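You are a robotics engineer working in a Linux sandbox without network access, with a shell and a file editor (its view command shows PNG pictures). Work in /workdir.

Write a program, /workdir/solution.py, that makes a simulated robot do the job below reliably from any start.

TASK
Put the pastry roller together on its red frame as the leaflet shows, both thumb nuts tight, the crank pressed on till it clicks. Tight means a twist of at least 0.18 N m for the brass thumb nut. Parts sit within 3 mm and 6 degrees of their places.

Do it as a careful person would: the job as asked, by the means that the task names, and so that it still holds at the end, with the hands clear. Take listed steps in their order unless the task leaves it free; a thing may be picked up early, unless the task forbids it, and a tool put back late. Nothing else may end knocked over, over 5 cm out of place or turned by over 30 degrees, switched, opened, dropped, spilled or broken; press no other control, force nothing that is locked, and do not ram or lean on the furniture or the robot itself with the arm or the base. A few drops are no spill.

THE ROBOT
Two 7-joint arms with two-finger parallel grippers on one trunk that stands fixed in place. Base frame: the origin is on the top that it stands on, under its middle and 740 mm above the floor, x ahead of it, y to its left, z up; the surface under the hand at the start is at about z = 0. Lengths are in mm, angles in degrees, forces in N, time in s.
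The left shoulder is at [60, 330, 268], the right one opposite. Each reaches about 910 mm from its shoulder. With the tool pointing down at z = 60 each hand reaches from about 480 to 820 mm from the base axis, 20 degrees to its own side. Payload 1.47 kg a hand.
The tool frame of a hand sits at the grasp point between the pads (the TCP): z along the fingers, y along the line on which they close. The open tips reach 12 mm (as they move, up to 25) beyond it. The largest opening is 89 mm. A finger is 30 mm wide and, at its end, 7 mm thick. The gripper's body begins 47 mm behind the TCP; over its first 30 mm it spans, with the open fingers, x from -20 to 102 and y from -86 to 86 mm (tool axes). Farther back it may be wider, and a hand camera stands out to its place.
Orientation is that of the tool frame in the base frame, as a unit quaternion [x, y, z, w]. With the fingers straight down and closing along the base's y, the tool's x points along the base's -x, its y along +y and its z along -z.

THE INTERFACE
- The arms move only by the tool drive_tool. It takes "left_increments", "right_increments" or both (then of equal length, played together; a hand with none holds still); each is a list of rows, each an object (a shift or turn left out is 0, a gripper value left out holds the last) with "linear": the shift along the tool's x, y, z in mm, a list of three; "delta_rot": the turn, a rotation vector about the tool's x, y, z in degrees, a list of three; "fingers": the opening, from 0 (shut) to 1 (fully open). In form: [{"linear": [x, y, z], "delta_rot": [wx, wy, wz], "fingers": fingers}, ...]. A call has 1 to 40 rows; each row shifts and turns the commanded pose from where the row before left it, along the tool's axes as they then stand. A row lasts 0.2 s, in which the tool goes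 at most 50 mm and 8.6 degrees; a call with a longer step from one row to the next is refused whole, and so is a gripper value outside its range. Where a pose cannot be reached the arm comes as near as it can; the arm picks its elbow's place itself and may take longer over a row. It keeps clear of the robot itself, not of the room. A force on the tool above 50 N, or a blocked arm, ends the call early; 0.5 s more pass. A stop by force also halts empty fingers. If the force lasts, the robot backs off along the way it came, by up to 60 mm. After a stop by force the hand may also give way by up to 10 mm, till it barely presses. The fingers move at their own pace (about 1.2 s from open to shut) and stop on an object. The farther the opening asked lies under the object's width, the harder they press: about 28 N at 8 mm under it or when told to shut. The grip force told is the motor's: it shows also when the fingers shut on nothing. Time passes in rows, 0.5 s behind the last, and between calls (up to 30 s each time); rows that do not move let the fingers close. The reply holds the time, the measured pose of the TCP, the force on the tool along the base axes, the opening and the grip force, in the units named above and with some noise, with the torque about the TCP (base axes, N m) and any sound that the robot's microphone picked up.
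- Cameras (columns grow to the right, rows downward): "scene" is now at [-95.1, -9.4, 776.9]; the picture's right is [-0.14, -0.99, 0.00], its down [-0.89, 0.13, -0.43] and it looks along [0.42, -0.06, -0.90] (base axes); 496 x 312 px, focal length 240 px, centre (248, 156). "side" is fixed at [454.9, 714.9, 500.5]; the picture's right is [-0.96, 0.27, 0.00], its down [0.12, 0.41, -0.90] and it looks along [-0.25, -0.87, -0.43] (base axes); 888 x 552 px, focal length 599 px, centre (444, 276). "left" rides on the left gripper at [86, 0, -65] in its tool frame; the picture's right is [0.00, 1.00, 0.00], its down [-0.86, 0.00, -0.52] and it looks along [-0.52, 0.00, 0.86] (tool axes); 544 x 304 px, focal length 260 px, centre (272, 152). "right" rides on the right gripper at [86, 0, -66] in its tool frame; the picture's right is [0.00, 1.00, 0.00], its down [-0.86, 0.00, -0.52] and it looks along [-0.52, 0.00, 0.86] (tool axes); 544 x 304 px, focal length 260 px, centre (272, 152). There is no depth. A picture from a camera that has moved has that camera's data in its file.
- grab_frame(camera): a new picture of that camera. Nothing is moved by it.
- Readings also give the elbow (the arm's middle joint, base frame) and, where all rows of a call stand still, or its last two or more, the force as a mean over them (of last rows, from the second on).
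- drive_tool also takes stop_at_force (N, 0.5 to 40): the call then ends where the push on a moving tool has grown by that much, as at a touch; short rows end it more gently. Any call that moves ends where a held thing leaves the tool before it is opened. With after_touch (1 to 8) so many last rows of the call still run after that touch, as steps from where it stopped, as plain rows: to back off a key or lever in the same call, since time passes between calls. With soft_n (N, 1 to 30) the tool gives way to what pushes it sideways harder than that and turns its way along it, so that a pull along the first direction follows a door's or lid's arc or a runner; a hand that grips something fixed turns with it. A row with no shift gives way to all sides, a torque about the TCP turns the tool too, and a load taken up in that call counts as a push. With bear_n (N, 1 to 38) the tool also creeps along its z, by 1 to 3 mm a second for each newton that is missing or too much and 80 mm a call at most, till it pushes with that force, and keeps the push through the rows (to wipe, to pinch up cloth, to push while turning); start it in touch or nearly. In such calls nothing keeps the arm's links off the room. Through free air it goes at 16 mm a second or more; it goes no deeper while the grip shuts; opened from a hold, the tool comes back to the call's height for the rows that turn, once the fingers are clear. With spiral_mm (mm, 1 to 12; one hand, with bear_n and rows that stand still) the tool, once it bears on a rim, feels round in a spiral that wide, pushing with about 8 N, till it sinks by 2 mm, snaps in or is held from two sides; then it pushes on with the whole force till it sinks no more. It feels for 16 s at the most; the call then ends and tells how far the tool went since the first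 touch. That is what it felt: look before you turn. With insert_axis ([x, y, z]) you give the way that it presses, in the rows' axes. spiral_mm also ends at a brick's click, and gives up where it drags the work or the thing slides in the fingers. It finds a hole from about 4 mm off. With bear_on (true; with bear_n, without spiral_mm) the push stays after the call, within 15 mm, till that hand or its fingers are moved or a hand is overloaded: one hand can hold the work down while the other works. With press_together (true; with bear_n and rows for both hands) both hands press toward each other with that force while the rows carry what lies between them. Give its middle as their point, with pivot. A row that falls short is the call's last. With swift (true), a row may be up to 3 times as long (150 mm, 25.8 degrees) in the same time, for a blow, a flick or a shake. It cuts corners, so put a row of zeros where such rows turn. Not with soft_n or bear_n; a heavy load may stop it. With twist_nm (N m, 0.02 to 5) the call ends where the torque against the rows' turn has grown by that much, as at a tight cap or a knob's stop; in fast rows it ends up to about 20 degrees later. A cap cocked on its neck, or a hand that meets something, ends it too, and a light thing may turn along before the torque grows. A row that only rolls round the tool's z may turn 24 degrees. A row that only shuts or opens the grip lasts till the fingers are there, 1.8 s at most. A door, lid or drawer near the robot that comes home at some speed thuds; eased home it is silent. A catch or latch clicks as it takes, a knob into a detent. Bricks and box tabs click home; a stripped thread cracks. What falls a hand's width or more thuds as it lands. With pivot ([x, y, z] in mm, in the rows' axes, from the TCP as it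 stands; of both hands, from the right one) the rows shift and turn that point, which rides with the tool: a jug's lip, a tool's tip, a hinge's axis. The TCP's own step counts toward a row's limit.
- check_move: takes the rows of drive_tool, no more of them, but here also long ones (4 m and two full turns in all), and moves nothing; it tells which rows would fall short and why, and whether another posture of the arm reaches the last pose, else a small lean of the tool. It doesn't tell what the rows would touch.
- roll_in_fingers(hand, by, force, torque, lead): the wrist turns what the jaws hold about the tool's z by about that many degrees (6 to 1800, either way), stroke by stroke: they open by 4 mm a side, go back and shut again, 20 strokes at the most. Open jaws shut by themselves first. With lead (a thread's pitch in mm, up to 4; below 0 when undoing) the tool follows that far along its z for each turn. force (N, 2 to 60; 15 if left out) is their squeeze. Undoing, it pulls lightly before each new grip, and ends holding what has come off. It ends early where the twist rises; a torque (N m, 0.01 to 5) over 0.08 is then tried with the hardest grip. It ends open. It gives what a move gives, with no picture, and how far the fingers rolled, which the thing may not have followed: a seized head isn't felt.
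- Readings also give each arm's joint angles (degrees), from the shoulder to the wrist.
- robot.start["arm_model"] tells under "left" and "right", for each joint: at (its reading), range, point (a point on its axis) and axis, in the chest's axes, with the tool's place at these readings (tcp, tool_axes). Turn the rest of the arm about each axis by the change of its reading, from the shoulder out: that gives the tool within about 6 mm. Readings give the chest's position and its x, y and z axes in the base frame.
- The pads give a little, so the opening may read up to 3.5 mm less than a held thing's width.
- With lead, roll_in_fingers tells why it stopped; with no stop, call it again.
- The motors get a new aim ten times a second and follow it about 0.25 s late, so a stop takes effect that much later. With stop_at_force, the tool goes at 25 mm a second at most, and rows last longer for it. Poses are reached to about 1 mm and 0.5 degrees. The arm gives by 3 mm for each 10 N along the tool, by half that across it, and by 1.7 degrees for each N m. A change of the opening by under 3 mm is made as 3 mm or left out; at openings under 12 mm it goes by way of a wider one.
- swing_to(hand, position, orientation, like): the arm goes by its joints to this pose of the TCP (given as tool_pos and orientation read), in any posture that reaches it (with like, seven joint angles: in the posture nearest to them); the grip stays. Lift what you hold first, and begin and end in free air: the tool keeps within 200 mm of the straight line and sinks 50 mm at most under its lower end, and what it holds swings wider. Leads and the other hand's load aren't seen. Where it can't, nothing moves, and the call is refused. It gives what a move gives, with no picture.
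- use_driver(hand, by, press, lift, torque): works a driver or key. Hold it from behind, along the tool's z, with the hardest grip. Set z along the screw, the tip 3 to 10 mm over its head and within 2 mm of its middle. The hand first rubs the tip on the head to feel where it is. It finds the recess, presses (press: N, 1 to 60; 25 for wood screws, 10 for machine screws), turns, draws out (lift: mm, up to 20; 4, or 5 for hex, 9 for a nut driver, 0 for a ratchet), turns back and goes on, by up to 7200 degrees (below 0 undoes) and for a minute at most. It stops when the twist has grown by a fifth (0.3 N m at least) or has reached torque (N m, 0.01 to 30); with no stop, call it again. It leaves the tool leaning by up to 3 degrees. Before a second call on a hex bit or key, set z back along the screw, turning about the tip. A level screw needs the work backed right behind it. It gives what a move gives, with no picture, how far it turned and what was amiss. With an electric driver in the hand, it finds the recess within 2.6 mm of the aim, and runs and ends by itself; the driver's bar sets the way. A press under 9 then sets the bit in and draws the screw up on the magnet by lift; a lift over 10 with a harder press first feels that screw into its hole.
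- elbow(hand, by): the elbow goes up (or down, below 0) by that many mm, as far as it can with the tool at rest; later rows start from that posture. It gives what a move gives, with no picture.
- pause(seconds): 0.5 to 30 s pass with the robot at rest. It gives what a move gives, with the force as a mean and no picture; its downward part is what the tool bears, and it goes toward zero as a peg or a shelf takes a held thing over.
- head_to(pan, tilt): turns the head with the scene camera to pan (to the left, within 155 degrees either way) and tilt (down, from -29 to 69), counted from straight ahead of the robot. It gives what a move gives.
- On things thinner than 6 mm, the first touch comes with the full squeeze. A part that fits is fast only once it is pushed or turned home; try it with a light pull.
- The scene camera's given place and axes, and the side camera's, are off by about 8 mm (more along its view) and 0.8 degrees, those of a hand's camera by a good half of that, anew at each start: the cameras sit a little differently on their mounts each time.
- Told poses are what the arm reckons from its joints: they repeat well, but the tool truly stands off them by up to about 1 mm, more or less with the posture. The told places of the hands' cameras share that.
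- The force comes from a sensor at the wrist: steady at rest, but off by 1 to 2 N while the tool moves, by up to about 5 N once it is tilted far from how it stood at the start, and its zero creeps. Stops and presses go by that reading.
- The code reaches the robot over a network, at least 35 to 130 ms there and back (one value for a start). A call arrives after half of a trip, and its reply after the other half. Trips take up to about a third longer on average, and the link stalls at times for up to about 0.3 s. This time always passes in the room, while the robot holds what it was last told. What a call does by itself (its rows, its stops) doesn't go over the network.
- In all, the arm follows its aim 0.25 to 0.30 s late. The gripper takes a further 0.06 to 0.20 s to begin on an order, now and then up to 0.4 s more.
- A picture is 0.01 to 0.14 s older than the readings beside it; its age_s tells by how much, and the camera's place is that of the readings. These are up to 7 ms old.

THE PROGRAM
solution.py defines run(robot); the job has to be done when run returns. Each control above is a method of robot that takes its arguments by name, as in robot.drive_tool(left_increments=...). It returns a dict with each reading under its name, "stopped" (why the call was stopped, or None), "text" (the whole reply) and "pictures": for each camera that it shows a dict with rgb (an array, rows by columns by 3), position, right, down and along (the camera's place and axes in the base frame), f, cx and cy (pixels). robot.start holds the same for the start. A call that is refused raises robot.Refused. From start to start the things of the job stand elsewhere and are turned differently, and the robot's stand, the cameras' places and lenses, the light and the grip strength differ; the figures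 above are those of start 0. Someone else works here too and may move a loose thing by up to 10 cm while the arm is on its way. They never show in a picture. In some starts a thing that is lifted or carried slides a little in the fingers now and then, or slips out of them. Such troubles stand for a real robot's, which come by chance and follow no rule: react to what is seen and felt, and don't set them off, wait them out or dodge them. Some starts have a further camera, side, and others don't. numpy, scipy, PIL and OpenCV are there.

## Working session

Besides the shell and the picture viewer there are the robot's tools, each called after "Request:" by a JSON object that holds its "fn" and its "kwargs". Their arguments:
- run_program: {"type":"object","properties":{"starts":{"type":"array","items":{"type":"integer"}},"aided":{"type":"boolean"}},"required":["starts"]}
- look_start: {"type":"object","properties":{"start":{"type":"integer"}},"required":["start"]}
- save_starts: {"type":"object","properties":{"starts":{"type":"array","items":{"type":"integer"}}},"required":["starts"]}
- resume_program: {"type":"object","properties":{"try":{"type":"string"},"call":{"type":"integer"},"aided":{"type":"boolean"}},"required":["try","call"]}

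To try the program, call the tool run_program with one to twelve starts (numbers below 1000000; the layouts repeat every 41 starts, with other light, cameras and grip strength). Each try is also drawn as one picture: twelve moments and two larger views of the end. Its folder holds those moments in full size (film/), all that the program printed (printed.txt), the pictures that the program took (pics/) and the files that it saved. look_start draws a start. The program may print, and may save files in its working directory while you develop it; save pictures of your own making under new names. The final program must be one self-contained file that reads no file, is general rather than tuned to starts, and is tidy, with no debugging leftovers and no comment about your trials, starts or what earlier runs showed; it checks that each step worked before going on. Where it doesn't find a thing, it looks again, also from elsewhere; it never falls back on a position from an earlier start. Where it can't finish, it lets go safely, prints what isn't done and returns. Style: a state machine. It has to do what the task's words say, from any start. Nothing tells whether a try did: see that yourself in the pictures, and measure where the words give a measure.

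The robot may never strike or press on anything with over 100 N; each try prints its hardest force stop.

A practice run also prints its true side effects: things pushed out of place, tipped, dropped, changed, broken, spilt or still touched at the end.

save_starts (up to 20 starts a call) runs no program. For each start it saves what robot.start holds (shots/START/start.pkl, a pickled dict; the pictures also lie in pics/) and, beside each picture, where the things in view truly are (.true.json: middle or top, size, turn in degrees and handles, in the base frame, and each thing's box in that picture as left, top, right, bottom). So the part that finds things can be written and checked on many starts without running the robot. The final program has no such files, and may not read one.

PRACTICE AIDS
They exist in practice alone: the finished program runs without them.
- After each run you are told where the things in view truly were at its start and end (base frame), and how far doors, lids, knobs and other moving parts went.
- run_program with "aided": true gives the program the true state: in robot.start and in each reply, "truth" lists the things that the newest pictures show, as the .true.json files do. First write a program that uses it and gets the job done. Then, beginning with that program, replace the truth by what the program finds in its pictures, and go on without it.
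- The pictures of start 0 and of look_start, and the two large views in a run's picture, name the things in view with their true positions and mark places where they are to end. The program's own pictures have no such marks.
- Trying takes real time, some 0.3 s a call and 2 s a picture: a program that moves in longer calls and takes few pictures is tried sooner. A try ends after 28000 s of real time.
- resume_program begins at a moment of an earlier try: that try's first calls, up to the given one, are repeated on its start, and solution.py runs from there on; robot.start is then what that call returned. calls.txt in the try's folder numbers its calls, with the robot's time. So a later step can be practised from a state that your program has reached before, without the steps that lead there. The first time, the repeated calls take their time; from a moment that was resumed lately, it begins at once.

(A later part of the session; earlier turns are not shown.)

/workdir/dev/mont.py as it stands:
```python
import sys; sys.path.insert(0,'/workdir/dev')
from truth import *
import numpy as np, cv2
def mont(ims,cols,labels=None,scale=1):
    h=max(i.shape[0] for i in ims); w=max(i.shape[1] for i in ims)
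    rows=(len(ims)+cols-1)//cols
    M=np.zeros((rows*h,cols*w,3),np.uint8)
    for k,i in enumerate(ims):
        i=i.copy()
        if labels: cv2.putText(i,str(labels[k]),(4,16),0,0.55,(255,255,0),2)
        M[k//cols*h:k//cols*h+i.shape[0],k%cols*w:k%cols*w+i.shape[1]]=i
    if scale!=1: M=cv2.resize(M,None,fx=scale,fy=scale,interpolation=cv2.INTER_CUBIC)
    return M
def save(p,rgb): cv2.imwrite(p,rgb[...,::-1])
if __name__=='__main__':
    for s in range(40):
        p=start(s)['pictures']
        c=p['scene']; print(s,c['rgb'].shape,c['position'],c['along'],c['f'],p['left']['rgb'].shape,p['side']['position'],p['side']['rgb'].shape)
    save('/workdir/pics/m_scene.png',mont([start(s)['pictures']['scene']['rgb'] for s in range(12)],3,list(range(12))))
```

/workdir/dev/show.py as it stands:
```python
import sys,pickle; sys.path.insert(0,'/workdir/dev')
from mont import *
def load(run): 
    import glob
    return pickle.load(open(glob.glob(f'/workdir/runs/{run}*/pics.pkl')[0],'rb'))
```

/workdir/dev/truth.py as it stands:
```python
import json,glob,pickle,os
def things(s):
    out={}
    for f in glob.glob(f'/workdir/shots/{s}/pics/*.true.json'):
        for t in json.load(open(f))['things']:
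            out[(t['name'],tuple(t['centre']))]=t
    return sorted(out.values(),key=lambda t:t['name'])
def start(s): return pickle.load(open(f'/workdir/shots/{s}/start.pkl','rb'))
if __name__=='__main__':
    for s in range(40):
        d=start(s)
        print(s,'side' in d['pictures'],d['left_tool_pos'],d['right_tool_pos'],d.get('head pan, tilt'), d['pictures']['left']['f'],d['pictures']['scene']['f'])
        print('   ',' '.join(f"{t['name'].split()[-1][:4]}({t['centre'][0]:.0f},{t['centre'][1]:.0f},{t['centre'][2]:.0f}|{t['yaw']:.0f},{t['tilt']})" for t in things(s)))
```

View /workdir/pics/a.png

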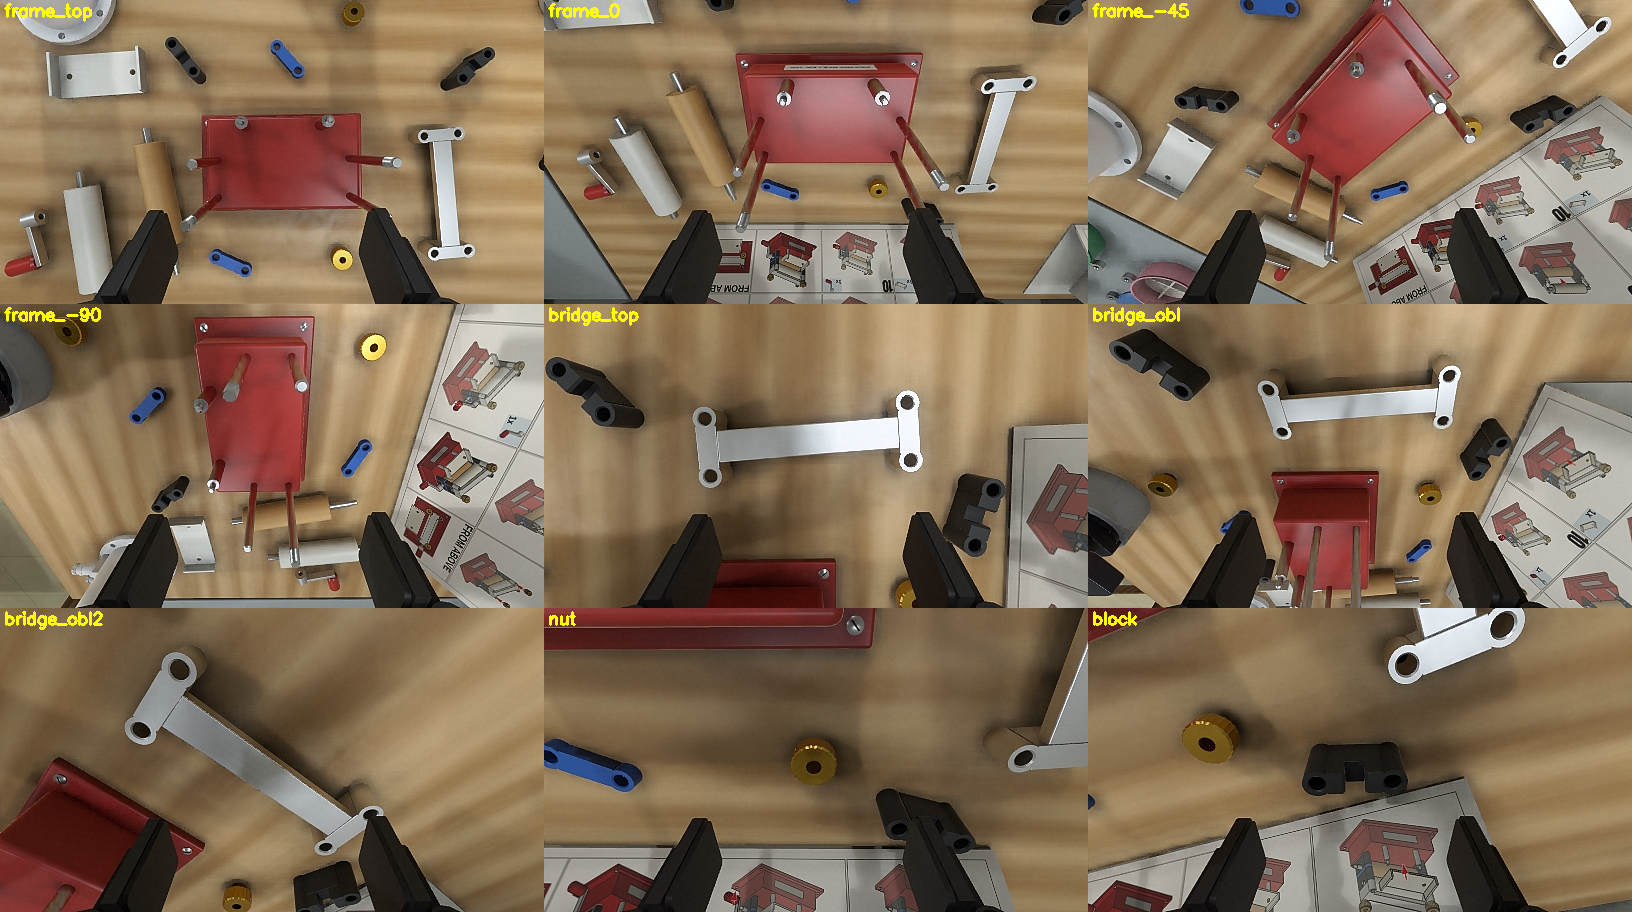

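View /workdir/pics/b.png

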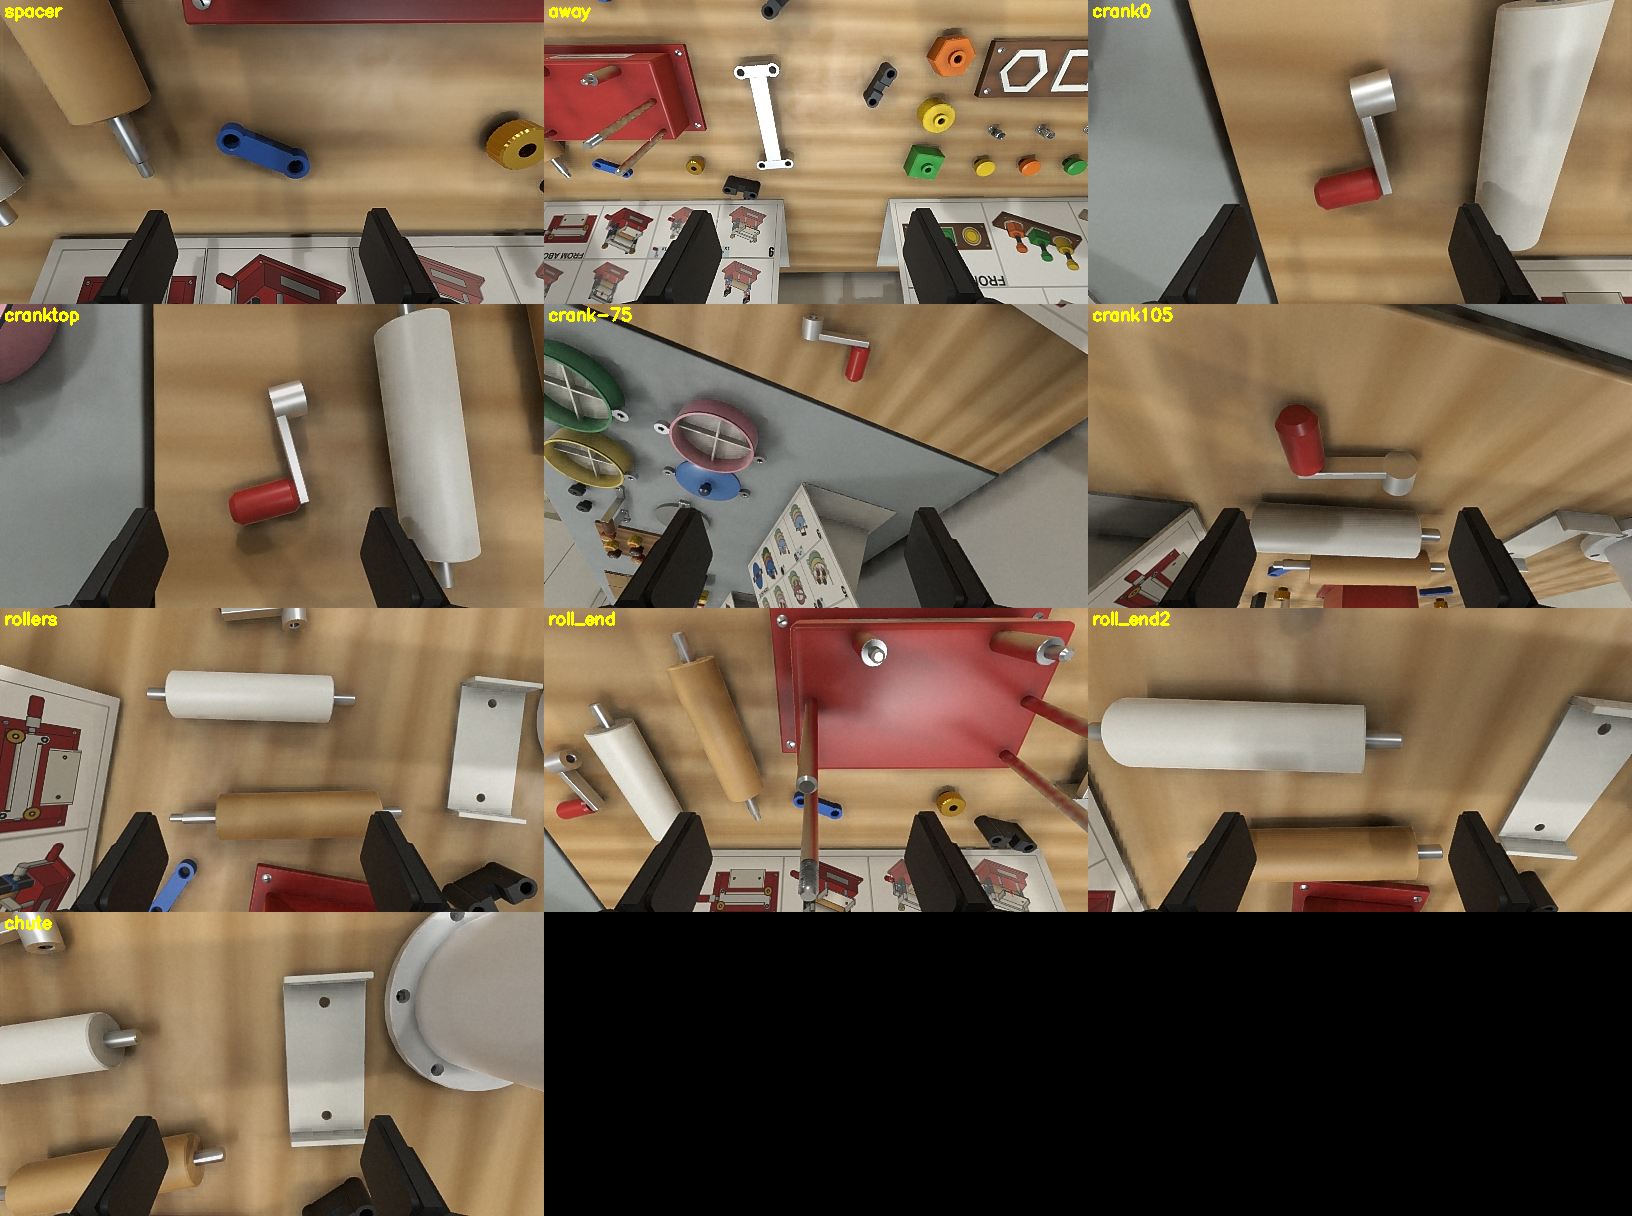

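```bash
cd /workdir && cat >> dev/show.py <<'E'
def crop(im,x0,y0,w,h,s,g=1.0):
    c=im[y0:y0+h,x0:x0+w]
    c=(255*(c/255.)**g).astype(np.uint8)
    return cv2.resize(c,None,fx=s,fy=s,interpolation=cv2.INTER_CUBIC)
E
python3 -c "
import sys; sys.path.insert(0,'dev')
from show import *
P={p[0]:p[2]['rgb'] for p in load('006')}
ims=[crop(P['spacer'],90,100,100,90,5),crop(P['chute'],0,0,100,90,5),crop(P['crank105'],180,90,166,150,3),crop(P['block'],205,115,125,112,4,0.5),crop(P['nut'],235,115,100,90,5,0.7),crop(P['roll_end'],215,160,160,144,3.125),crop(P['roll_end'],444,0,100,90,5),crop(P['bridge_obl2'],110,40,125,112,4),crop(P['rollers'],140,170,100,90,5)]
save('pics/a.png',mont(ims,3))
"
```

```text
(no output)
```

View /workdir/pics/a.png

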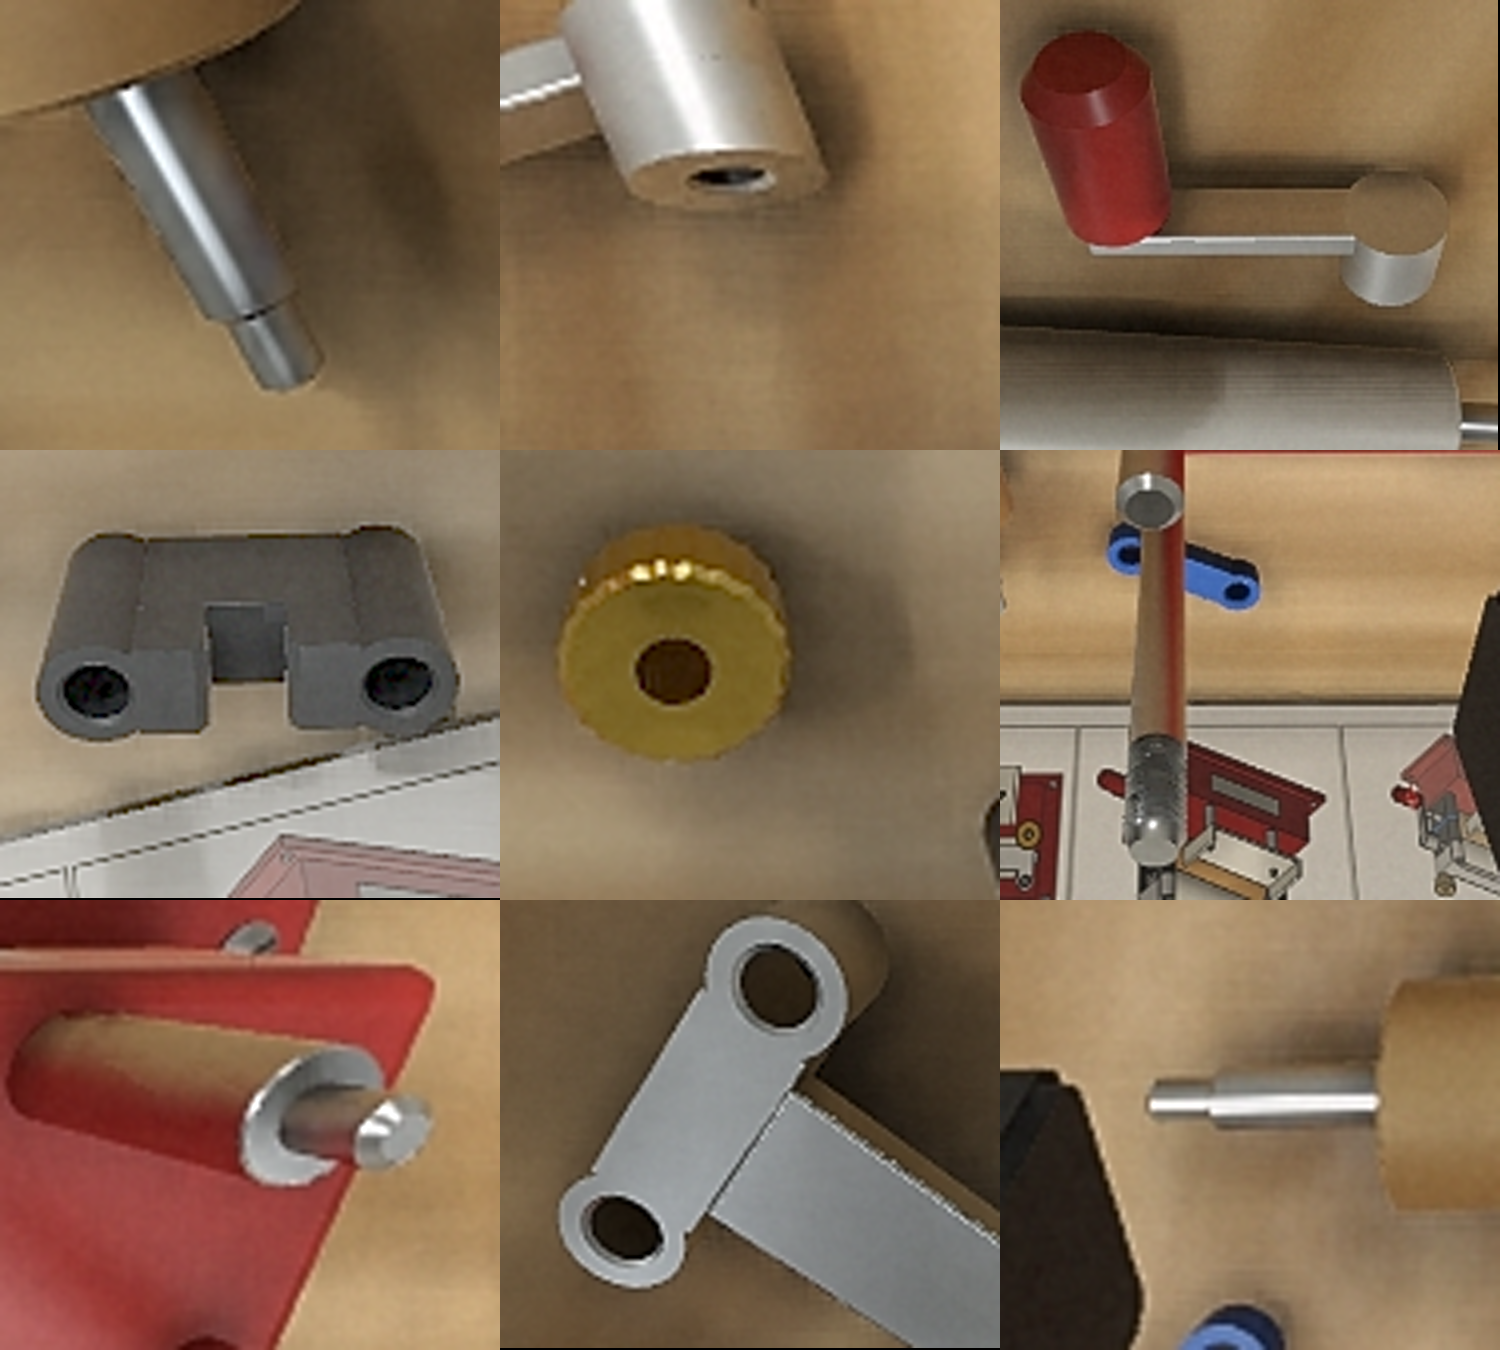

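```bash
cd /workdir && cat > dev/kin0.py <<'E'
import sys; sys.path.insert(0,'/workdir/dev')
from truth import *
import numpy as np
from scipy.spatial.transform import Rotation as Rot
np.set_printoptions(precision=3,suppress=True,linewidth=150)
for s in (0,3):
  d=start(s)
  for h in ('left','right'):
    m=d['arm_model'][h]
    P=np.array(m['point']);A=np.array(m['axis']);A/=np.linalg.norm(A,axis=1)[:,None]
    t=np.array(m['tcp']);R=np.array(m['tool_axes']).T
    for j in range(7):
        Q=Rot.from_rotvec(A[j]*np.radians(-m['at'][j])).as_matrix()
        P[j+1:]=(P[j+1:]-P[j])@Q.T+P[j];A[j+1:]=A[j+1:]@Q.T;t=Q@(t-P[j])+P[j];R=Q@R
    print(h);print(np.c_[P,A]);print(t);print(R)
E
python3 dev/kin0.py | head -30; python3 -c "
import sys; sys.path.insert(0,'dev')
from truth import *
for s in range(40): print(s,start(s)['left_joint angles'],start(s)['right_joint angles'])" | head -14
```

```text
left
[[ 60.    330.      0.      0.      0.     -1.   ]
 [ 60.    330.      0.      0.      1.      0.   ]
 [ 59.99  330.019 293.054   0.      0.     -1.   ]
 [112.508 329.985 293.059  -0.      1.     -0.   ]
 [ 34.966 329.981 635.558   0.      0.     -1.   ]
 [ 34.966 329.981 635.558  -0.      1.      0.   ]
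 [-40.966 329.989 732.564   0.      0.     -1.   ]]
[-40.966 330.023 882.364]
[[-1. -0. -0.]
 [ 0. -1. -0.]
 [-0. -0.  1.]]
right
[[  60.    -330.       0.       0.       0.       1.   ]
 [  60.    -330.       0.      -0.       1.       0.   ]
 [  60.039 -330.02   293.074    0.      -0.       1.   ]
 [ 112.564 -329.958  293.022   -0.       1.      -0.   ]
 [  35.139 -330.014  635.481    0.       0.       1.   ]
 [  35.139 -330.014  635.481   -0.       1.      -0.   ]
 [ -40.893 -329.972  732.468    0.       0.       1.   ]]
[ -40.908 -329.962  882.268]
[[-1.  0.  0.]
 [-0. -1.  0.]
 [ 0.  0.  1.]]
left
[[ 60.    330.      0.      0.      0.     -1.   ]
 [ 60.    330.      0.      0.      1.      0.   ]
 [ 60.008 329.984 293.066   0.      0.     -1.   ]
 [112.49  329.943 293.085  -0.      1.      0.   ]
 [ 34.981 330.006 635.57    0.      0.     -1.   ]
0 [48.4, 6.8, 2.1, 89.0, -0.3, 84.2, -129.5] [-60.5, -30.4, 26.6, 122.1, 13.2, 85.7, 141.9]
1 [36.3, -1.2, 7.1, 86.7, 0.1, 94.5, -136.5] [-61.4, -25.1, 34.7, 114.6, 14.0, 86.5, 149.8]
2 [53.5, -1.7, 2.3, 88.4, 0.1, 93.2, -124.2] [-58.3, -30.7, 28.4, 111.4, 14.1, 95.9, 148.2]
3 [40.4, 2.4, 6.8, 88.8, -0.3, 88.8, -132.8] [-86.5, -13.4, -1.9, 102.3, -0.4, 91.0, 91.6]
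4 [38.6, 1.1, 7.2, 87.4, -0.2, 91.5, -134.2] [75.0, -57.1, -34.7, 119.7, -30.4, 109.1, -136.7]
5 [46.1, -6.6, 7.2, 98.4, 0.8, 88.2, -126.9] [-58.7, -23.4, 21.6, 118.2, 8.4, 84.0, 140.2]
6 [49.1, -3.9, 5.9, 94.7, 0.4, 89.3, -125.1] [-55.5, -34.0, 23.4, 120.3, 12.9, 91.3, 144.5]
7 [30.7, 7.5, 8.8, 93.6, -1.2, 79.0, -140.3] [-63.9, -22.6, 34.1, 110.0, 12.8, 89.1, 148.1]
8 [24.8, 8.0, 15.4, 88.3, -2.1, 84.0, -139.8] [-72.0, -23.1, 39.1, 102.9, 14.4, 95.2, 146.2]
9 [35.4, 3.7, 12.2, 83.3, -0.8, 92.9, -132.3] [-61.5, -29.8, 27.2, 115.2, 13.2, 91.7, 143.0]
10 [48.3, -5.3, 5.8, 97.3, 0.5, 88.0, -125.8] [-53.3, -41.5, 17.0, 123.1, 11.2, 97.2, 140.9]
11 [45.2, -1.8, 10.7, 90.2, 0.3, 91.5, -124.1] [-51.1, -32.0, 24.1, 126.6, 12.7, 83.3, 148.1]
12 [26.1, 7.3, 13.1, 87.0, -1.7, 85.9, -140.7] [-61.7, -28.5, 34.7, 122.1, 15.9, 82.3, 147.3]
13 [41.1, 2.6, 6.9, 103.5, -0.4, 73.9, -131.9] [-60.3, -32.0, 30.7, 126.9, 15.8, 81.7, 143.9]
```

```bash
cd /workdir && cat > dev/base.py <<'E'
import numpy as np, math, os, pickle, time
from scipy.spatial.transform import Rotation as Rot
np.set_printoptions(precision=2,suppress=True,linewidth=170)
DOWN=np.array([[-1.,0,0],[0,1,0],[0,0,-1]])
def Rz(a): return Rot.from_euler('z',a,degrees=True).as_matrix()
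def Ry(a): return Rot.from_euler('y',a,degrees=True).as_matrix()
def Rx(a): return Rot.from_euler('x',a,degrees=True).as_matrix()
class Bot:
    def __init__(s,robot):
        s.r=robot; s.last=robot.start; s.n=0; s.pics=[]; s.log=[]
        s.cmd={h:s.pose(h) for h in ('left','right')}
    def upd(s,rep):
        s.last={**s.last,**rep}; s.log.append({k:v for k,v in rep.items() if k!='pictures'}); return rep
    def pose(s,h):
        return np.array(s.last[h+'_tool_pos'],float),Rot.from_quat(s.last[h+'_orientation']).as_matrix()
    def err(s,h):
        p,R=s.pose(h); q,Q=s.cmd[h]
        return p-q,Rot.from_matrix(R@Q.T).as_rotvec(degrees=True)
    def rows(s,h,way,step=40,dstep=8,fingers=None):
        p,R=s.cmd[h]; out=[]
        for q,Q in way:
            q=np.array(q,float)
            rv=Rot.from_matrix(R.T@Q).as_rotvec(degrees=True)
            n=max(1,math.ceil(np.linalg.norm(q-p)/step),math.ceil(np.linalg.norm(rv)/dstep))
            d=(q-p)/n; dR=Rot.from_rotvec(rv/n,degrees=True).as_matrix()
            for i in range(n):
                row={'linear':[float(v) for v in R.T@d],'delta_rot':[float(v) for v in rv/n]}
                if fingers is not None: row['fingers']=fingers
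                out.append(row); R=R@dR
            p=q
        return out,(p,R)
    def go(s,h,*way,step=40,dstep=8,fingers=None,still=0,**kw):
        rows,end=s.rows(h,way,step,dstep,fingers); rows+=[{}]*still
        s.cmd[h]=end
        while rows:
            rep=s.upd(s.r.drive_tool(**{h+'_increments':rows[:40]},**kw)); rows=rows[40:]
            if rep['stopped']:
                print('stopped',rep['stopped']); s.cmd[h]=s.pose(h); break
        s.extra(rep)
        return rep
    def extra(s,rep):
        for l in rep['text'].split('\n'):
            if not l.startswith(('clock','left_','right_','chest','head','stopped','left joints allow','right joints allow')): print('   TEXT',l)
    def grip(s,h,w):
        rep=s.upd(s.r.drive_tool(**{h+'_increments':[{'fingers':w/88.8}]})); s.extra(rep); return rep
    def swing(s,h,p,R,like=None):
        kw={} if like is None else {'like':[float(v) for v in like]}
        rep=s.upd(s.r.swing_to(hand=h,position=[float(v) for v in p],orientation=[float(v) for v in Rot.from_matrix(R).as_quat()],**kw))
        s.cmd[h]=(np.array(p,float),R); s.extra(rep); return rep
    def grab(s,c,tag=''):
        rep=s.r.grab_frame(camera=c); p=rep['pictures'][c]
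        s.pics.append((tag,c,p,{k:v for k,v in s.last.items() if k!='pictures'})); return p
    def dump(s,name='pics.pkl'): pickle.dump(s.pics,open(name,'wb')); pickle.dump(s.log,open('log.pkl','wb'))
CAM=np.array([86,0,-65.]); AL=np.array([-0.516,0,0.8566])
E
cat dev/base.py > solution.py; cat >> solution.py <<'E'
def look(b,h,target,yaw,tilt,dist,tag):
    R=Rz(yaw)@Ry(tilt)@DOWN
    p=np.array(target,float)-R@AL*dist-R@CAM
    rep=b.go(h,(p,R),still=2)
    print(tag,p,*b.err(h),rep[h+'_joint angles'])
    b.grab(h,tag)
def run(robot):
    b=Bot(robot)
    h='left'
    F=[280,-75,60]
    for yaw,tilt,dist in [(0,20,300),(0,-10,300),(45,0,280),(90,0,280),(90,20,380),(135,0,280),(180,0,280),(180,25,330),(225,0,280),(270,0,280),(270,-15,330)]:
        look(b,h,F,yaw,tilt,dist,f'L{yaw}_{tilt}_{dist}')
    p,R=b.cmd[h]
    b.go(h,([250,200,250],Rz(180)@DOWN),([250,200,250],Rz(90)@DOWN))
    R=Rz(90)@DOWN
    rng=np.random.default_rng(0)
    for L in (1,2,4,8,20,50):
        for k in range(4):
            d=rng.normal(size=3); d*=L/np.linalg.norm(d)
            b.go(h,(np.array([250,200,250])+d,R)); e0=b.err(h)
            rep=b.go(h,([250,200,250],R)); e1=b.err(h)
            print(L,d,*e0,'|',*e1)
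    b.go(h,([250,200,60],R))
    for w in (88.8,50,30,15,0):
        rep=b.grip(h,w); b.grab(h,f'w{w}')
        rep=b.go(h,([250,200,-5],R),step=4,stop_at_force=4); p=b.pose(h)[0]
        print(w,p,rep['left_grip_width'],rep['left_contact_force'])
        b.go(h,([250,200,40],R))
    b.go(h,([250,200,250],R),fingers=1)
    h='right'
    for yaw,tilt,dist in [(0,20,300),(0,-10,300),(-45,0,280),(-90,0,280),(-90,20,380),(-135,0,280),(-180,0,280),(-180,25,330),(-225,0,280),(-270,0,280)]:
        look(b,h,F,yaw,tilt,dist,f'R{yaw}_{tilt}_{dist}')
    b.dump()
E
```

```text
(no output)
```

Request:
{"fn": "run_program", "kwargs": {"starts": [0]}}

```text
start 0: the program ran to its end; ended at 108 s after 113 calls; force stops 1, the hardest at 50 N; side effects: none; picture: runs/007_start0/film.png
truly, at the start (base frame, mm): bearing block middle [266.0, 285.0, 15.0], turned 63.0 degrees; bearing block middle [434.0, 80.0, 15.0], turned -17.0 degrees; roller spacer middle [401.0, -126.0, 5.0], turned 155.0 degrees; bearing block middle [150.0, -175.0, 15.0], turned 127.0 degrees; bearing block middle [165.0, 166.0, 15.0], turned 44.0 degrees; roller spacer middle [146.0, -51.0, 5.0], turned -49.0 degrees; wooden drive roller middle [320.0, -207.0, 18.0], turned -79.0 degrees; white top roller middle [362.0, -294.0, 18.0], turned -82.0 degrees; roller bridge middle [314.0, 134.0, 12.0], turned -176.0 degrees; feed chute middle [161.0, -287.0, 9.0], turned -87.0 degrees; brass thumb nut middle [94.0, 30.0, 9.0], turned -5.0 degrees; brass thumb nut middle [394.0, 12.0, 9.0], turned 163.0 degrees; roller crank middle [371.0, -379.0, 10.0], turned 15.0 degrees; pastry roller leaflet middle [568.0, -67.0, 133.0], turned -90.0 degrees; pink tiffin tier middle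 [275.0, -560.0, 15.0], turned 0.0 degrees; blue tiffin lid middle [275.0, -688.0, 14.0], turned 0.0 degrees
truly, at the end (base frame, mm): bearing block middle [266.0, 285.0, 15.0], turned 63.0 degrees; bearing block middle [434.0, 80.0, 15.0], turned -17.0 degrees; roller spacer middle [401.0, -126.0, 5.0], turned 155.0 degrees; bearing block middle [150.0, -175.0, 15.0], turned 127.0 degrees; bearing block middle [165.0, 166.0, 15.0], turned 44.0 degrees; roller spacer middle [146.0, -51.0, 5.0], turned -49.0 degrees; wooden drive roller middle [320.0, -207.0, 18.0], turned -79.0 degrees; white top roller middle [362.0, -294.0, 18.0], turned -82.0 degrees; roller bridge middle [314.0, 134.0, 12.0], turned -176.0 degrees; feed chute middle [161.0, -287.0, 9.0], turned -87.0 degrees; brass thumb nut middle [94.0, 30.0, 9.0], turned -5.0 degrees; brass thumb nut middle [394.0, 12.0, 9.0], turned 163.0 degrees; roller crank middle [371.0, -379.0, 10.0], turned 15.0 degrees; orange stamp shell middle [230.0, 370.0, 17.0], turned -82.0 degrees; yellow stamp shell middle [310.0, 370.0, 17.0], turned -90.0 degrees; green stamp shell middle [390.0, 370.0, 17.0], turned -100.0 degrees
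 robot's body; short by 7.0 mm and 5.0 degrees)
   TEXT stops so far: 1, the hardest at 50 N
R-45_0_280 [238.65 -33.65 234.85] [ 16.15 -38.45  19.55] [ 4.26 11.2  42.32] [-49.8, -76.7, 54.7, 127.2, 55.0, 119.6, 175.2]
   TEXT right hand out of reach, approached as far as the arm can: row 1 (row 1: the arm would meet the robot's body; short by 7.0 mm and 8.0 degrees)
   TEXT stops so far: 1, the hardest at 50 N
R-90_0_280 [280.   -16.52 234.85] [-25.2  -55.58  19.55] [ 9.05  9.41 87.13] [-49.8, -76.6, 54.7, 127.2, 55.0, 119.6, 175.2]
   TEXT right hand out of reach, approached as far as the arm can: row 1 (row 1: the arm would meet the robot's body; short by 39.0 mm and 7.0 degrees)
   TEXT stops so far: 1, the hardest at 50 N
R-90_20_380 [280.   -60.66 342.45] [-25.2  -11.44 -88.05] [-6.99 -5.96 87.38] [-49.8, -76.6, 54.7, 127.2, 55.0, 119.6, 175.2]
   TEXT right hand out of reach, approached as far as the arm can: row 1 (row 1: the arm would meet the robot's body; short by 17.0 mm and 7.0 degrees)
   TEXT stops so far: 1, the hardest at 50 N
R-135_0_280 [321.35 -33.65 234.85] [-66.55 -38.45  19.55] [ 13.54   5.92 131.9 ] [-49.8, -76.6, 54.7, 127.2, 55.0, 119.6, 175.2]
   TEXT right hand out of reach, approached as far as the arm can: row 1 (row 1: the arm would meet the robot's body; short by 7.0 mm and 8.0 degrees)
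   TEXT stops so far: 1, the hardest at 50 N
R-180_0_280 [338.48 -75.   234.85] [-83.68   2.9   19.55] [ 18.1    0.35 176.55] [-49.8, -76.6, 54.7, 127.2, 55.0, 119.6, 175.2]
   TEXT right hand out of reach, approached as far as the arm can: row 1 (row 1: the arm would meet the robot's body; short by 24.0 mm and 6.0 degrees)
   TEXT stops so far: 1, the hardest at 50 N
R-180_25_330 [264.39 -75.   292.9 ] [ -9.59   2.9  -38.5 ] [-20.56   1.19 176.39] [-49.8, -76.6, 54.7, 127.2, 55.0, 119.6, 175.2]
   TEXT right hand out of reach, approached as far as the arm can: row 1 (row 1: the arm would meet the robot's body; short by 13.0 mm and 7.0 degrees)
   TEXT stops so far: 1, the hardest at 50 N
R-225_0_280 [ 321.35 -116.35  234.85] [-66.55  44.25  19.55] [ -14.02    5.49 -136.94] [-49.8, -76.6, 54.7, 127.2, 55.0, 119.6, 175.2]
   TEXT right hand out of reach, approached as far as the arm can: row 1 (row 1: the arm would meet the robot's body; short by 7.0 mm and 8.0 degrees)
   TEXT stops so far: 1, the hardest at 50 N
R-270_0_280 [ 280.   -133.48  234.85] [-25.2   61.38  19.55] [ -9.43   9.06 -92.18] [-49.8, -76.6, 54.7, 127.2, 55.0, 119.6, 175.2]
```

```bash
cd /workdir && head -58 runs/007_start0/printed.txt | grep -v 'stops so far' | cut -c1-230; python3 -c "
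import sys; sys.path.insert(0,'dev')
from show import *
P=load('007')
ims=[p[2]['rgb'] for p in P]
save('pics/a.png',mont(ims[:18],3,[p[0] for p in P[:18]],scale=0.9))
"
```

```text
L0_20_300 [281.01 -75.   263.93] [0.29 0.2  0.07] [-0.25  0.04 -0.07] [48.2, 6.2, 5.3, 103.3, 15.6, 82.8, -130.2]
L0_-10_300 [178.91 -75.   237.12] [ 0.09 -0.4  -0.12] [ 0.03  0.02 -0.34] [57.5, -11.6, 19.6, 128.1, -6.8, 60.7, -100.2]
L45_0_280 [ 238.65 -116.35  234.85] [-0.05  0.25 -0.15] [ 0.15 -0.06 -0.08] [51.4, 2.1, 17.1, 113.4, -0.8, 64.7, -66.3]
L90_0_280 [ 280.   -133.48  234.85] [-0.3   0.28 -0.05] [-0.08  0.08  0.16] [50.9, 8.1, 14.6, 106.2, -2.1, 65.8, -23.7]
L90_20_380 [280.   -89.34 342.45] [-0.1   0.24  0.45] [-0.03 -0.15  0.11] [46.7, -15.0, 9.9, 119.2, 15.4, 59.3, -39.2]
L135_0_280 [ 321.35 -116.35  234.85] [ 0.05 -0.05 -0.35] [ 0.02 -0.26  0.08] [44.8, 9.1, 16.0, 105.2, -2.9, 66.1, 16.8]
L180_0_280 [338.48 -75.   234.85] [-0.28  0.   -0.15] [-0.   -0.23 -0.23] [43.6, 3.9, 12.3, 111.4, -1.1, 64.7, 56.2]
L180_25_330 [264.39 -75.   292.9 ] [ 0.71 -0.2   0.3 ] [ 0.14 -0.07 -0.09] [53.5, -11.8, 18.8, 122.6, -22.7, 62.5, 81.7]
L225_0_280 [321.35 -33.65 234.85] [ 0.25 -0.25  0.55] [-0.06 -0.15 -0.33] [44.3, -4.5, 9.7, 120.7, 0.6, 63.5, 98.5]
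L270_0_280 [280.   -16.52 234.85] [ 0.2   0.02 -0.35] [-0.08 -0.08 -0.08] [42.2, -11.9, 14.4, 128.2, 3.2, 63.3, 144.8]
L270_-15_330 [280.    62.75 248.45] [-0.2  -0.15 -0.45] [-0.11  0.14 -0.18] [43.7, -33.9, 0.7, 147.5, 13.5, 56.5, 127.6]
1 [ 0.19 -0.2   0.96] [ 0.31 -0.3   0.04] [-0.16  0.    0.  ] | [ 0.7 -0.2 -0.3] [-0.16  0.    0.  ]
1 [ 0.16 -0.82  0.55] [0.34 0.32 0.15] [-0.16  0.    0.  ] | [ 0.5 -0.5 -0.6] [-0.16  0.    0.  ]
1 [ 0.74  0.54 -0.4 ] [-0.14 -0.04  0.2 ] [-0.16  0.    0.  ] | [ 0.6 -0.5 -0.5] [-0.16  0.    0.  ]
1 [-0.9  -0.44  0.03] [ 0.5   0.34 -0.43] [-0.16  0.    0.  ] | [-0.4 -0.2 -0.4] [-0.16  0.    0.  ]
2 [-1.76 -0.17 -0.94] [ 0.46 -0.03 -0.46] [-0.16  0.    0.  ] | [ 0.1 -0.4 -0.1] [-0.16  0.    0.  ]
2 [-1.52 -1.13 -0.66] [ 0.42 -0.07 -0.54] [-0.16  0.    0.  ] | [ 0.2 -0.5  0. ] [-0.16  0.    0.  ]
2 [ 0.73  1.85 -0.23] [ 0.47 -0.15 -0.17] [-0.16  0.    0.  ] | [ 0.  -0.6 -0.2] [-0.16  0.    0.  ]
2 [ 1.75 -0.85  0.45] [0.25 0.25 0.35] [-0.16  0.    0.  ] | [ 0.1 -0.3 -0.1] [-0.16  0.    0.  ]
4 [ 3.08  0.32 -2.53] [ 0.12 -0.12  0.23] [-0.08  0.08  0.  ] | [-0.2 -0.5 -0.2] [-0.24 -0.08  0.  ]
4 [-3.5  -1.74  0.84] [ 0.2  -0.26 -0.04] [-0.16  0.    0.  ] | [ 0.9 -0.1 -0.5] [-0.16  0.    0.  ]
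4 [-3.87 -0.8  -0.61] [ 0.27 -0.2   0.31] [-0.16  0.    0.  ] | [ 0.6  0.  -0.6] [-0.16  0.    0.  ]
4 [3.17 1.26 2.08] [ 0.13  0.34 -0.28] [-0.16  0.    0.  ] | [ 0.3 -0.4 -0.3] [-0.16  0.   -0.16]
8 [-5.08 -1.01  6.09] [ 0.38  0.11 -0.19] [-0.24 -0.08 -0.16] | [ 0.4 -0.4 -0.1] [-0.16  0.    0.  ]
8 [ 4.83 -4.08  4.9 ] [ 0.47 -0.62 -0.2 ] [-0.16  0.    0.  ] | [ 0.3 -0.2  0.6] [-0.24 -0.08  0.  ]
8 [6.82 3.96 1.34] [-0.12  0.04 -0.04] [-0.16  0.   -0.16] | [ 0.2 -0.5  0. ] [-0.24 -0.08  0.  ]
8 [-1.02  4.74  6.37] [0.12 0.16 0.03] [-0.16  0.    0.  ] | [ 0.2 -0.1 -0.4] [-0.08  0.08  0.  ]
20 [15.95 11.64  3.16] [0.45 0.36 0.14] [-0.32  0.    0.  ] | [ 0.2  0.  -0.4] [-0.08 -0.08  0.  ]
20 [-17.57  -0.06   9.55] [-0.23  0.46 -0.45] [-0.24 -0.08  0.  ] | [ 0.4  0.  -0.3] [-0.16  0.   -0.16]
20 [-18.22   5.59   6.08] [ 0.02 -0.29 -0.78] [-0.16 -0.16  0.  ] | [0.4 0.2 0.2] [-0.08  0.08  0.  ]
20 [  9.13 -15.53  -8.68] [ 0.07 -0.27 -0.02] [0.08 0.08 0.  ] | [ 0.6 -0.1  0.1] [-0.32 -0.16  0.  ]
50 [-10.19 -27.32  40.62] [ 0.39 -0.78 -0.12] [-0.08 -0.08  0.  ] | [ 0.   0.2 -0.2] [-0.16  0.    0.  ]
50 [-38.21  25.35 -19.93] [-0.19  0.05 -0.57] [-0.24 -0.24  0.  ] | [ 0.8 -0.5  0.2] [-0.16  0.    0.  ]
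50 [36.71 30.61 14.68] [0.59 0.19 0.12] [-0.32  0.16  0.  ] | [ 0.1 -0.1 -0.6] [-0.08 -0.24  0.  ]
50 [-47.74   1.13  14.81] [ 0.34  0.07 -0.31] [-0.24 -0.08  0.  ] | [ 0.5 -0.2  0.3] [-0.08  0.08  0.  ]
stopped stopped in row 15 (left hand): the force on the tool changed by as much as was asked; the commanded pose now lies on the row's line, as far along as the tool got
88.8 [251.8 199.7  12.3] 88.8 [0.1, -0.4, 1.1]
stopped stopped in row 6 (left hand): the force on the tool changed by as much as was asked; the commanded pose now lies on the row's line, as far along as the tool got
50 [248.6 199.9  23.3] 50.0 [0.0, -0.6, 1.0]
stopped stopped in row 6 (left hand): the force on the tool changed by as much as was asked; the commanded pose now lies on the row's line, as far along as the tool got
30 [249.7 200.   24.9] 30.0 [-0.1, -0.3, 0.9]
stopped stopped in row 6 (left hand): the force on the tool changed by as much as was asked; the commanded pose now lies on the row's line, as far along as the tool got
15 [250.4 200.2  25.5] 14.7 [-0.2, -0.4, 0.6]
stopped stopped in row 6 (left hand): the force on the tool passed its limit at 50 N (the readings are from after the stop); the commanded pose is now the measured one
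0 [249.9 200.1  25.1] 3.6 [0.3, 0.2, 1.8]
R0_20_300 [281.01 -75.   263.93] [ 0.19  0.1  -0.33] [-0.19  0.04  0.27] [-58.3, -66.3, 60.8, 118.7, 51.6, 121.3, 171.8]
   TEXT right hand out of reach, approached as far as the arm can: row 2 (row 2: the arm would meet the robot's body; short by 22.0 mm and 6.0 degrees)
R0_-10_300 [178.91 -75.   237.12] [72.59  0.3  18.88] [-0.11 21.25 -0.01] [-47.8, -75.7, 54.2, 128.1, 53.9, 118.2, 173.5]
   TEXT right hand out of reach, approached as far as the arm can: row 1 (row 1: the arm would meet the robot's body; short by 7.0 mm and 5.0 degrees)
R-45_0_280 [238.65 -33.65 234.85] [ 16.15 -38.45  19.55] [ 4.26 11.2  42.32] [-49.8, -76.7, 54.7, 127.2, 55.0, 119.6, 175.2]
   TEXT right hand out of reach, approached as far as the arm can: row 1 (row 1: the arm would meet the robot's body; short by 7.0 mm and 8.0 degrees)
```

View /workdir/pics/a.png

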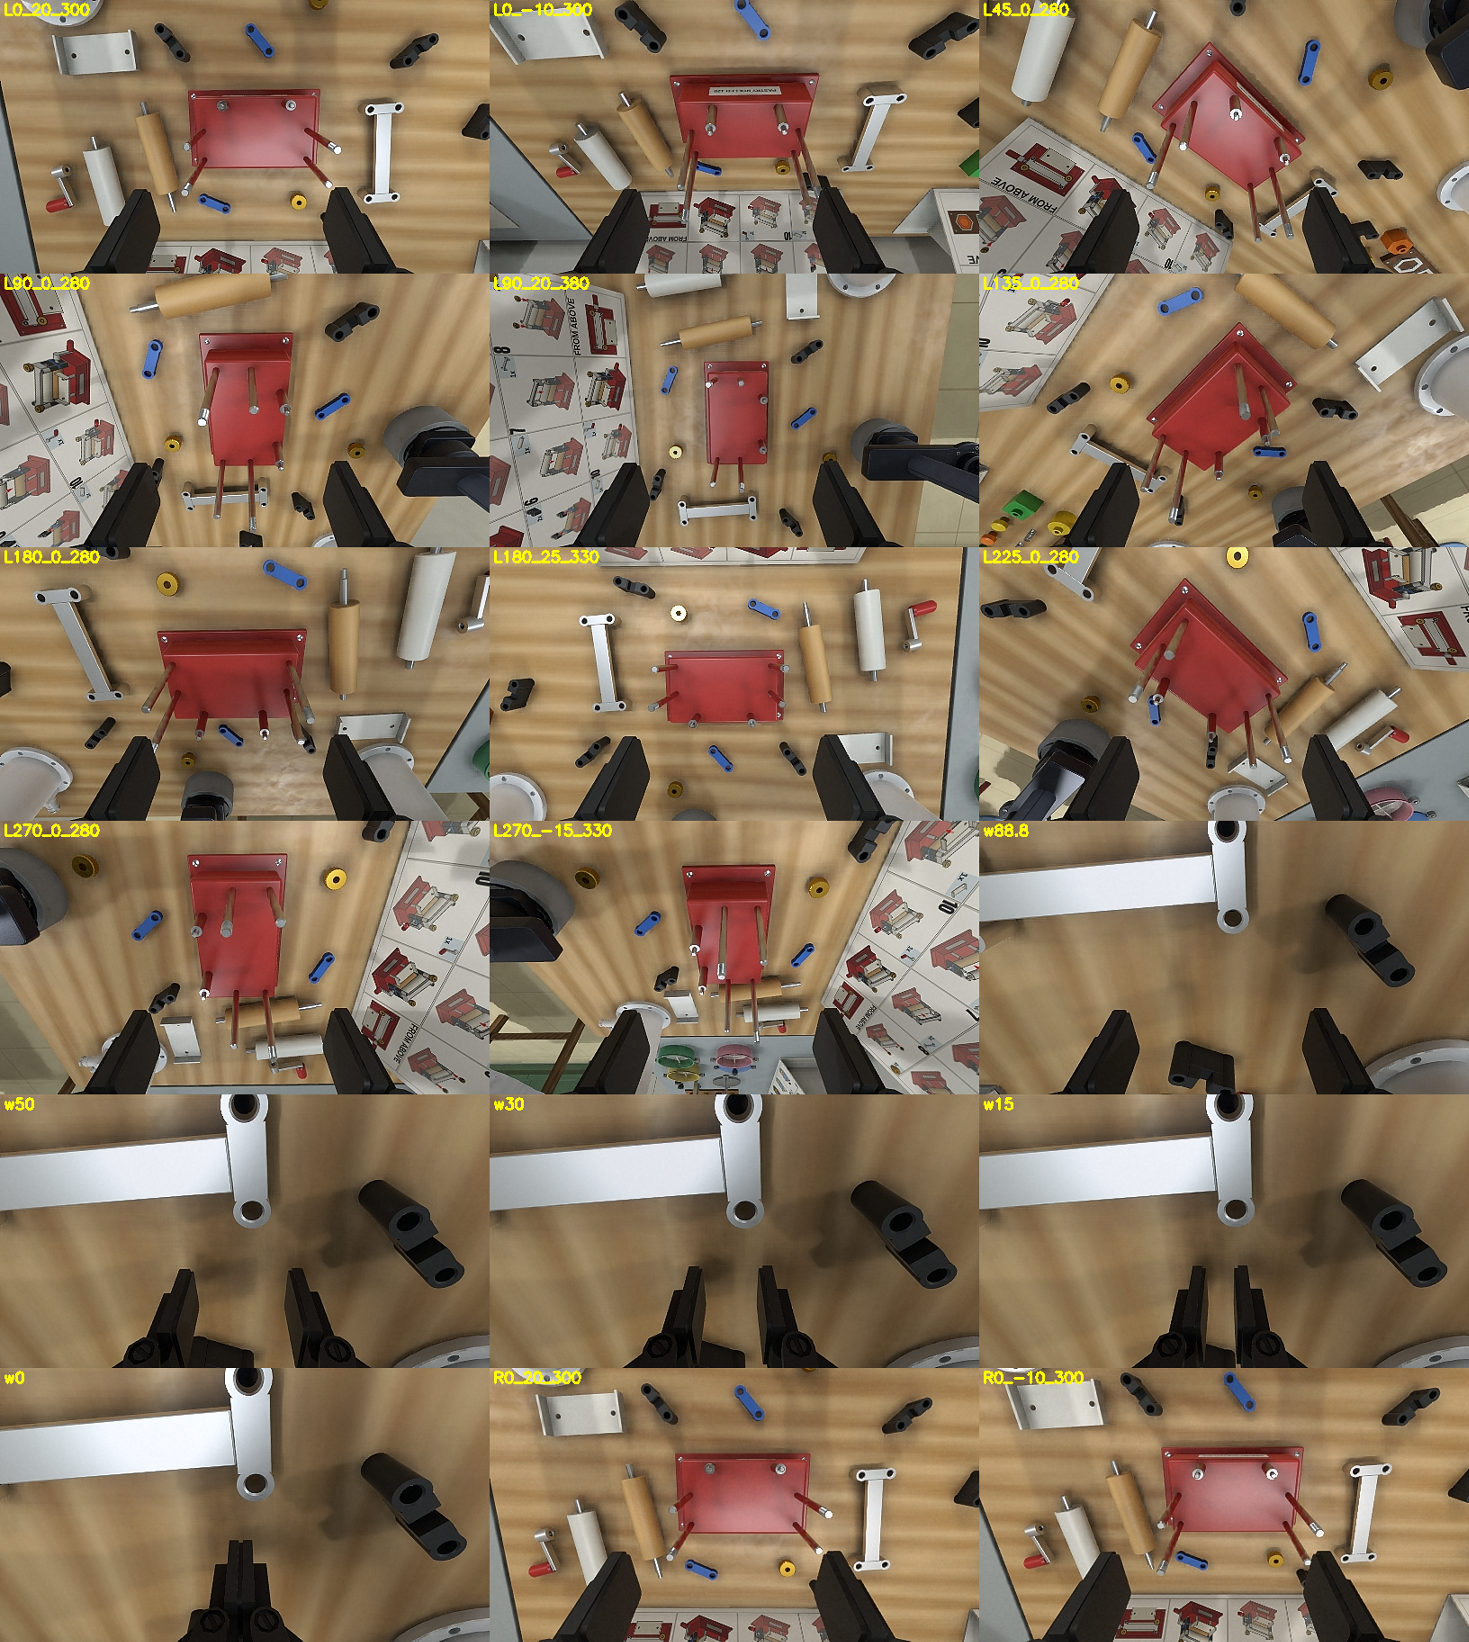

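```bash
cd /workdir && python3 -c "
import sys; sys.path.insert(0,'dev')
from show import *
P={p[0]:p[2]['rgb'] for p in load('007')}
Q={p[0]:p[2]['rgb'] for p in load('006')}
ims=[crop(P['L225_0_280'],150,20,200,240,4),crop(Q['bridge_obl2'],0,100,200,204,4)]
save('pics/a.png',mont(ims,2))
"
```

```text
(no output)
```

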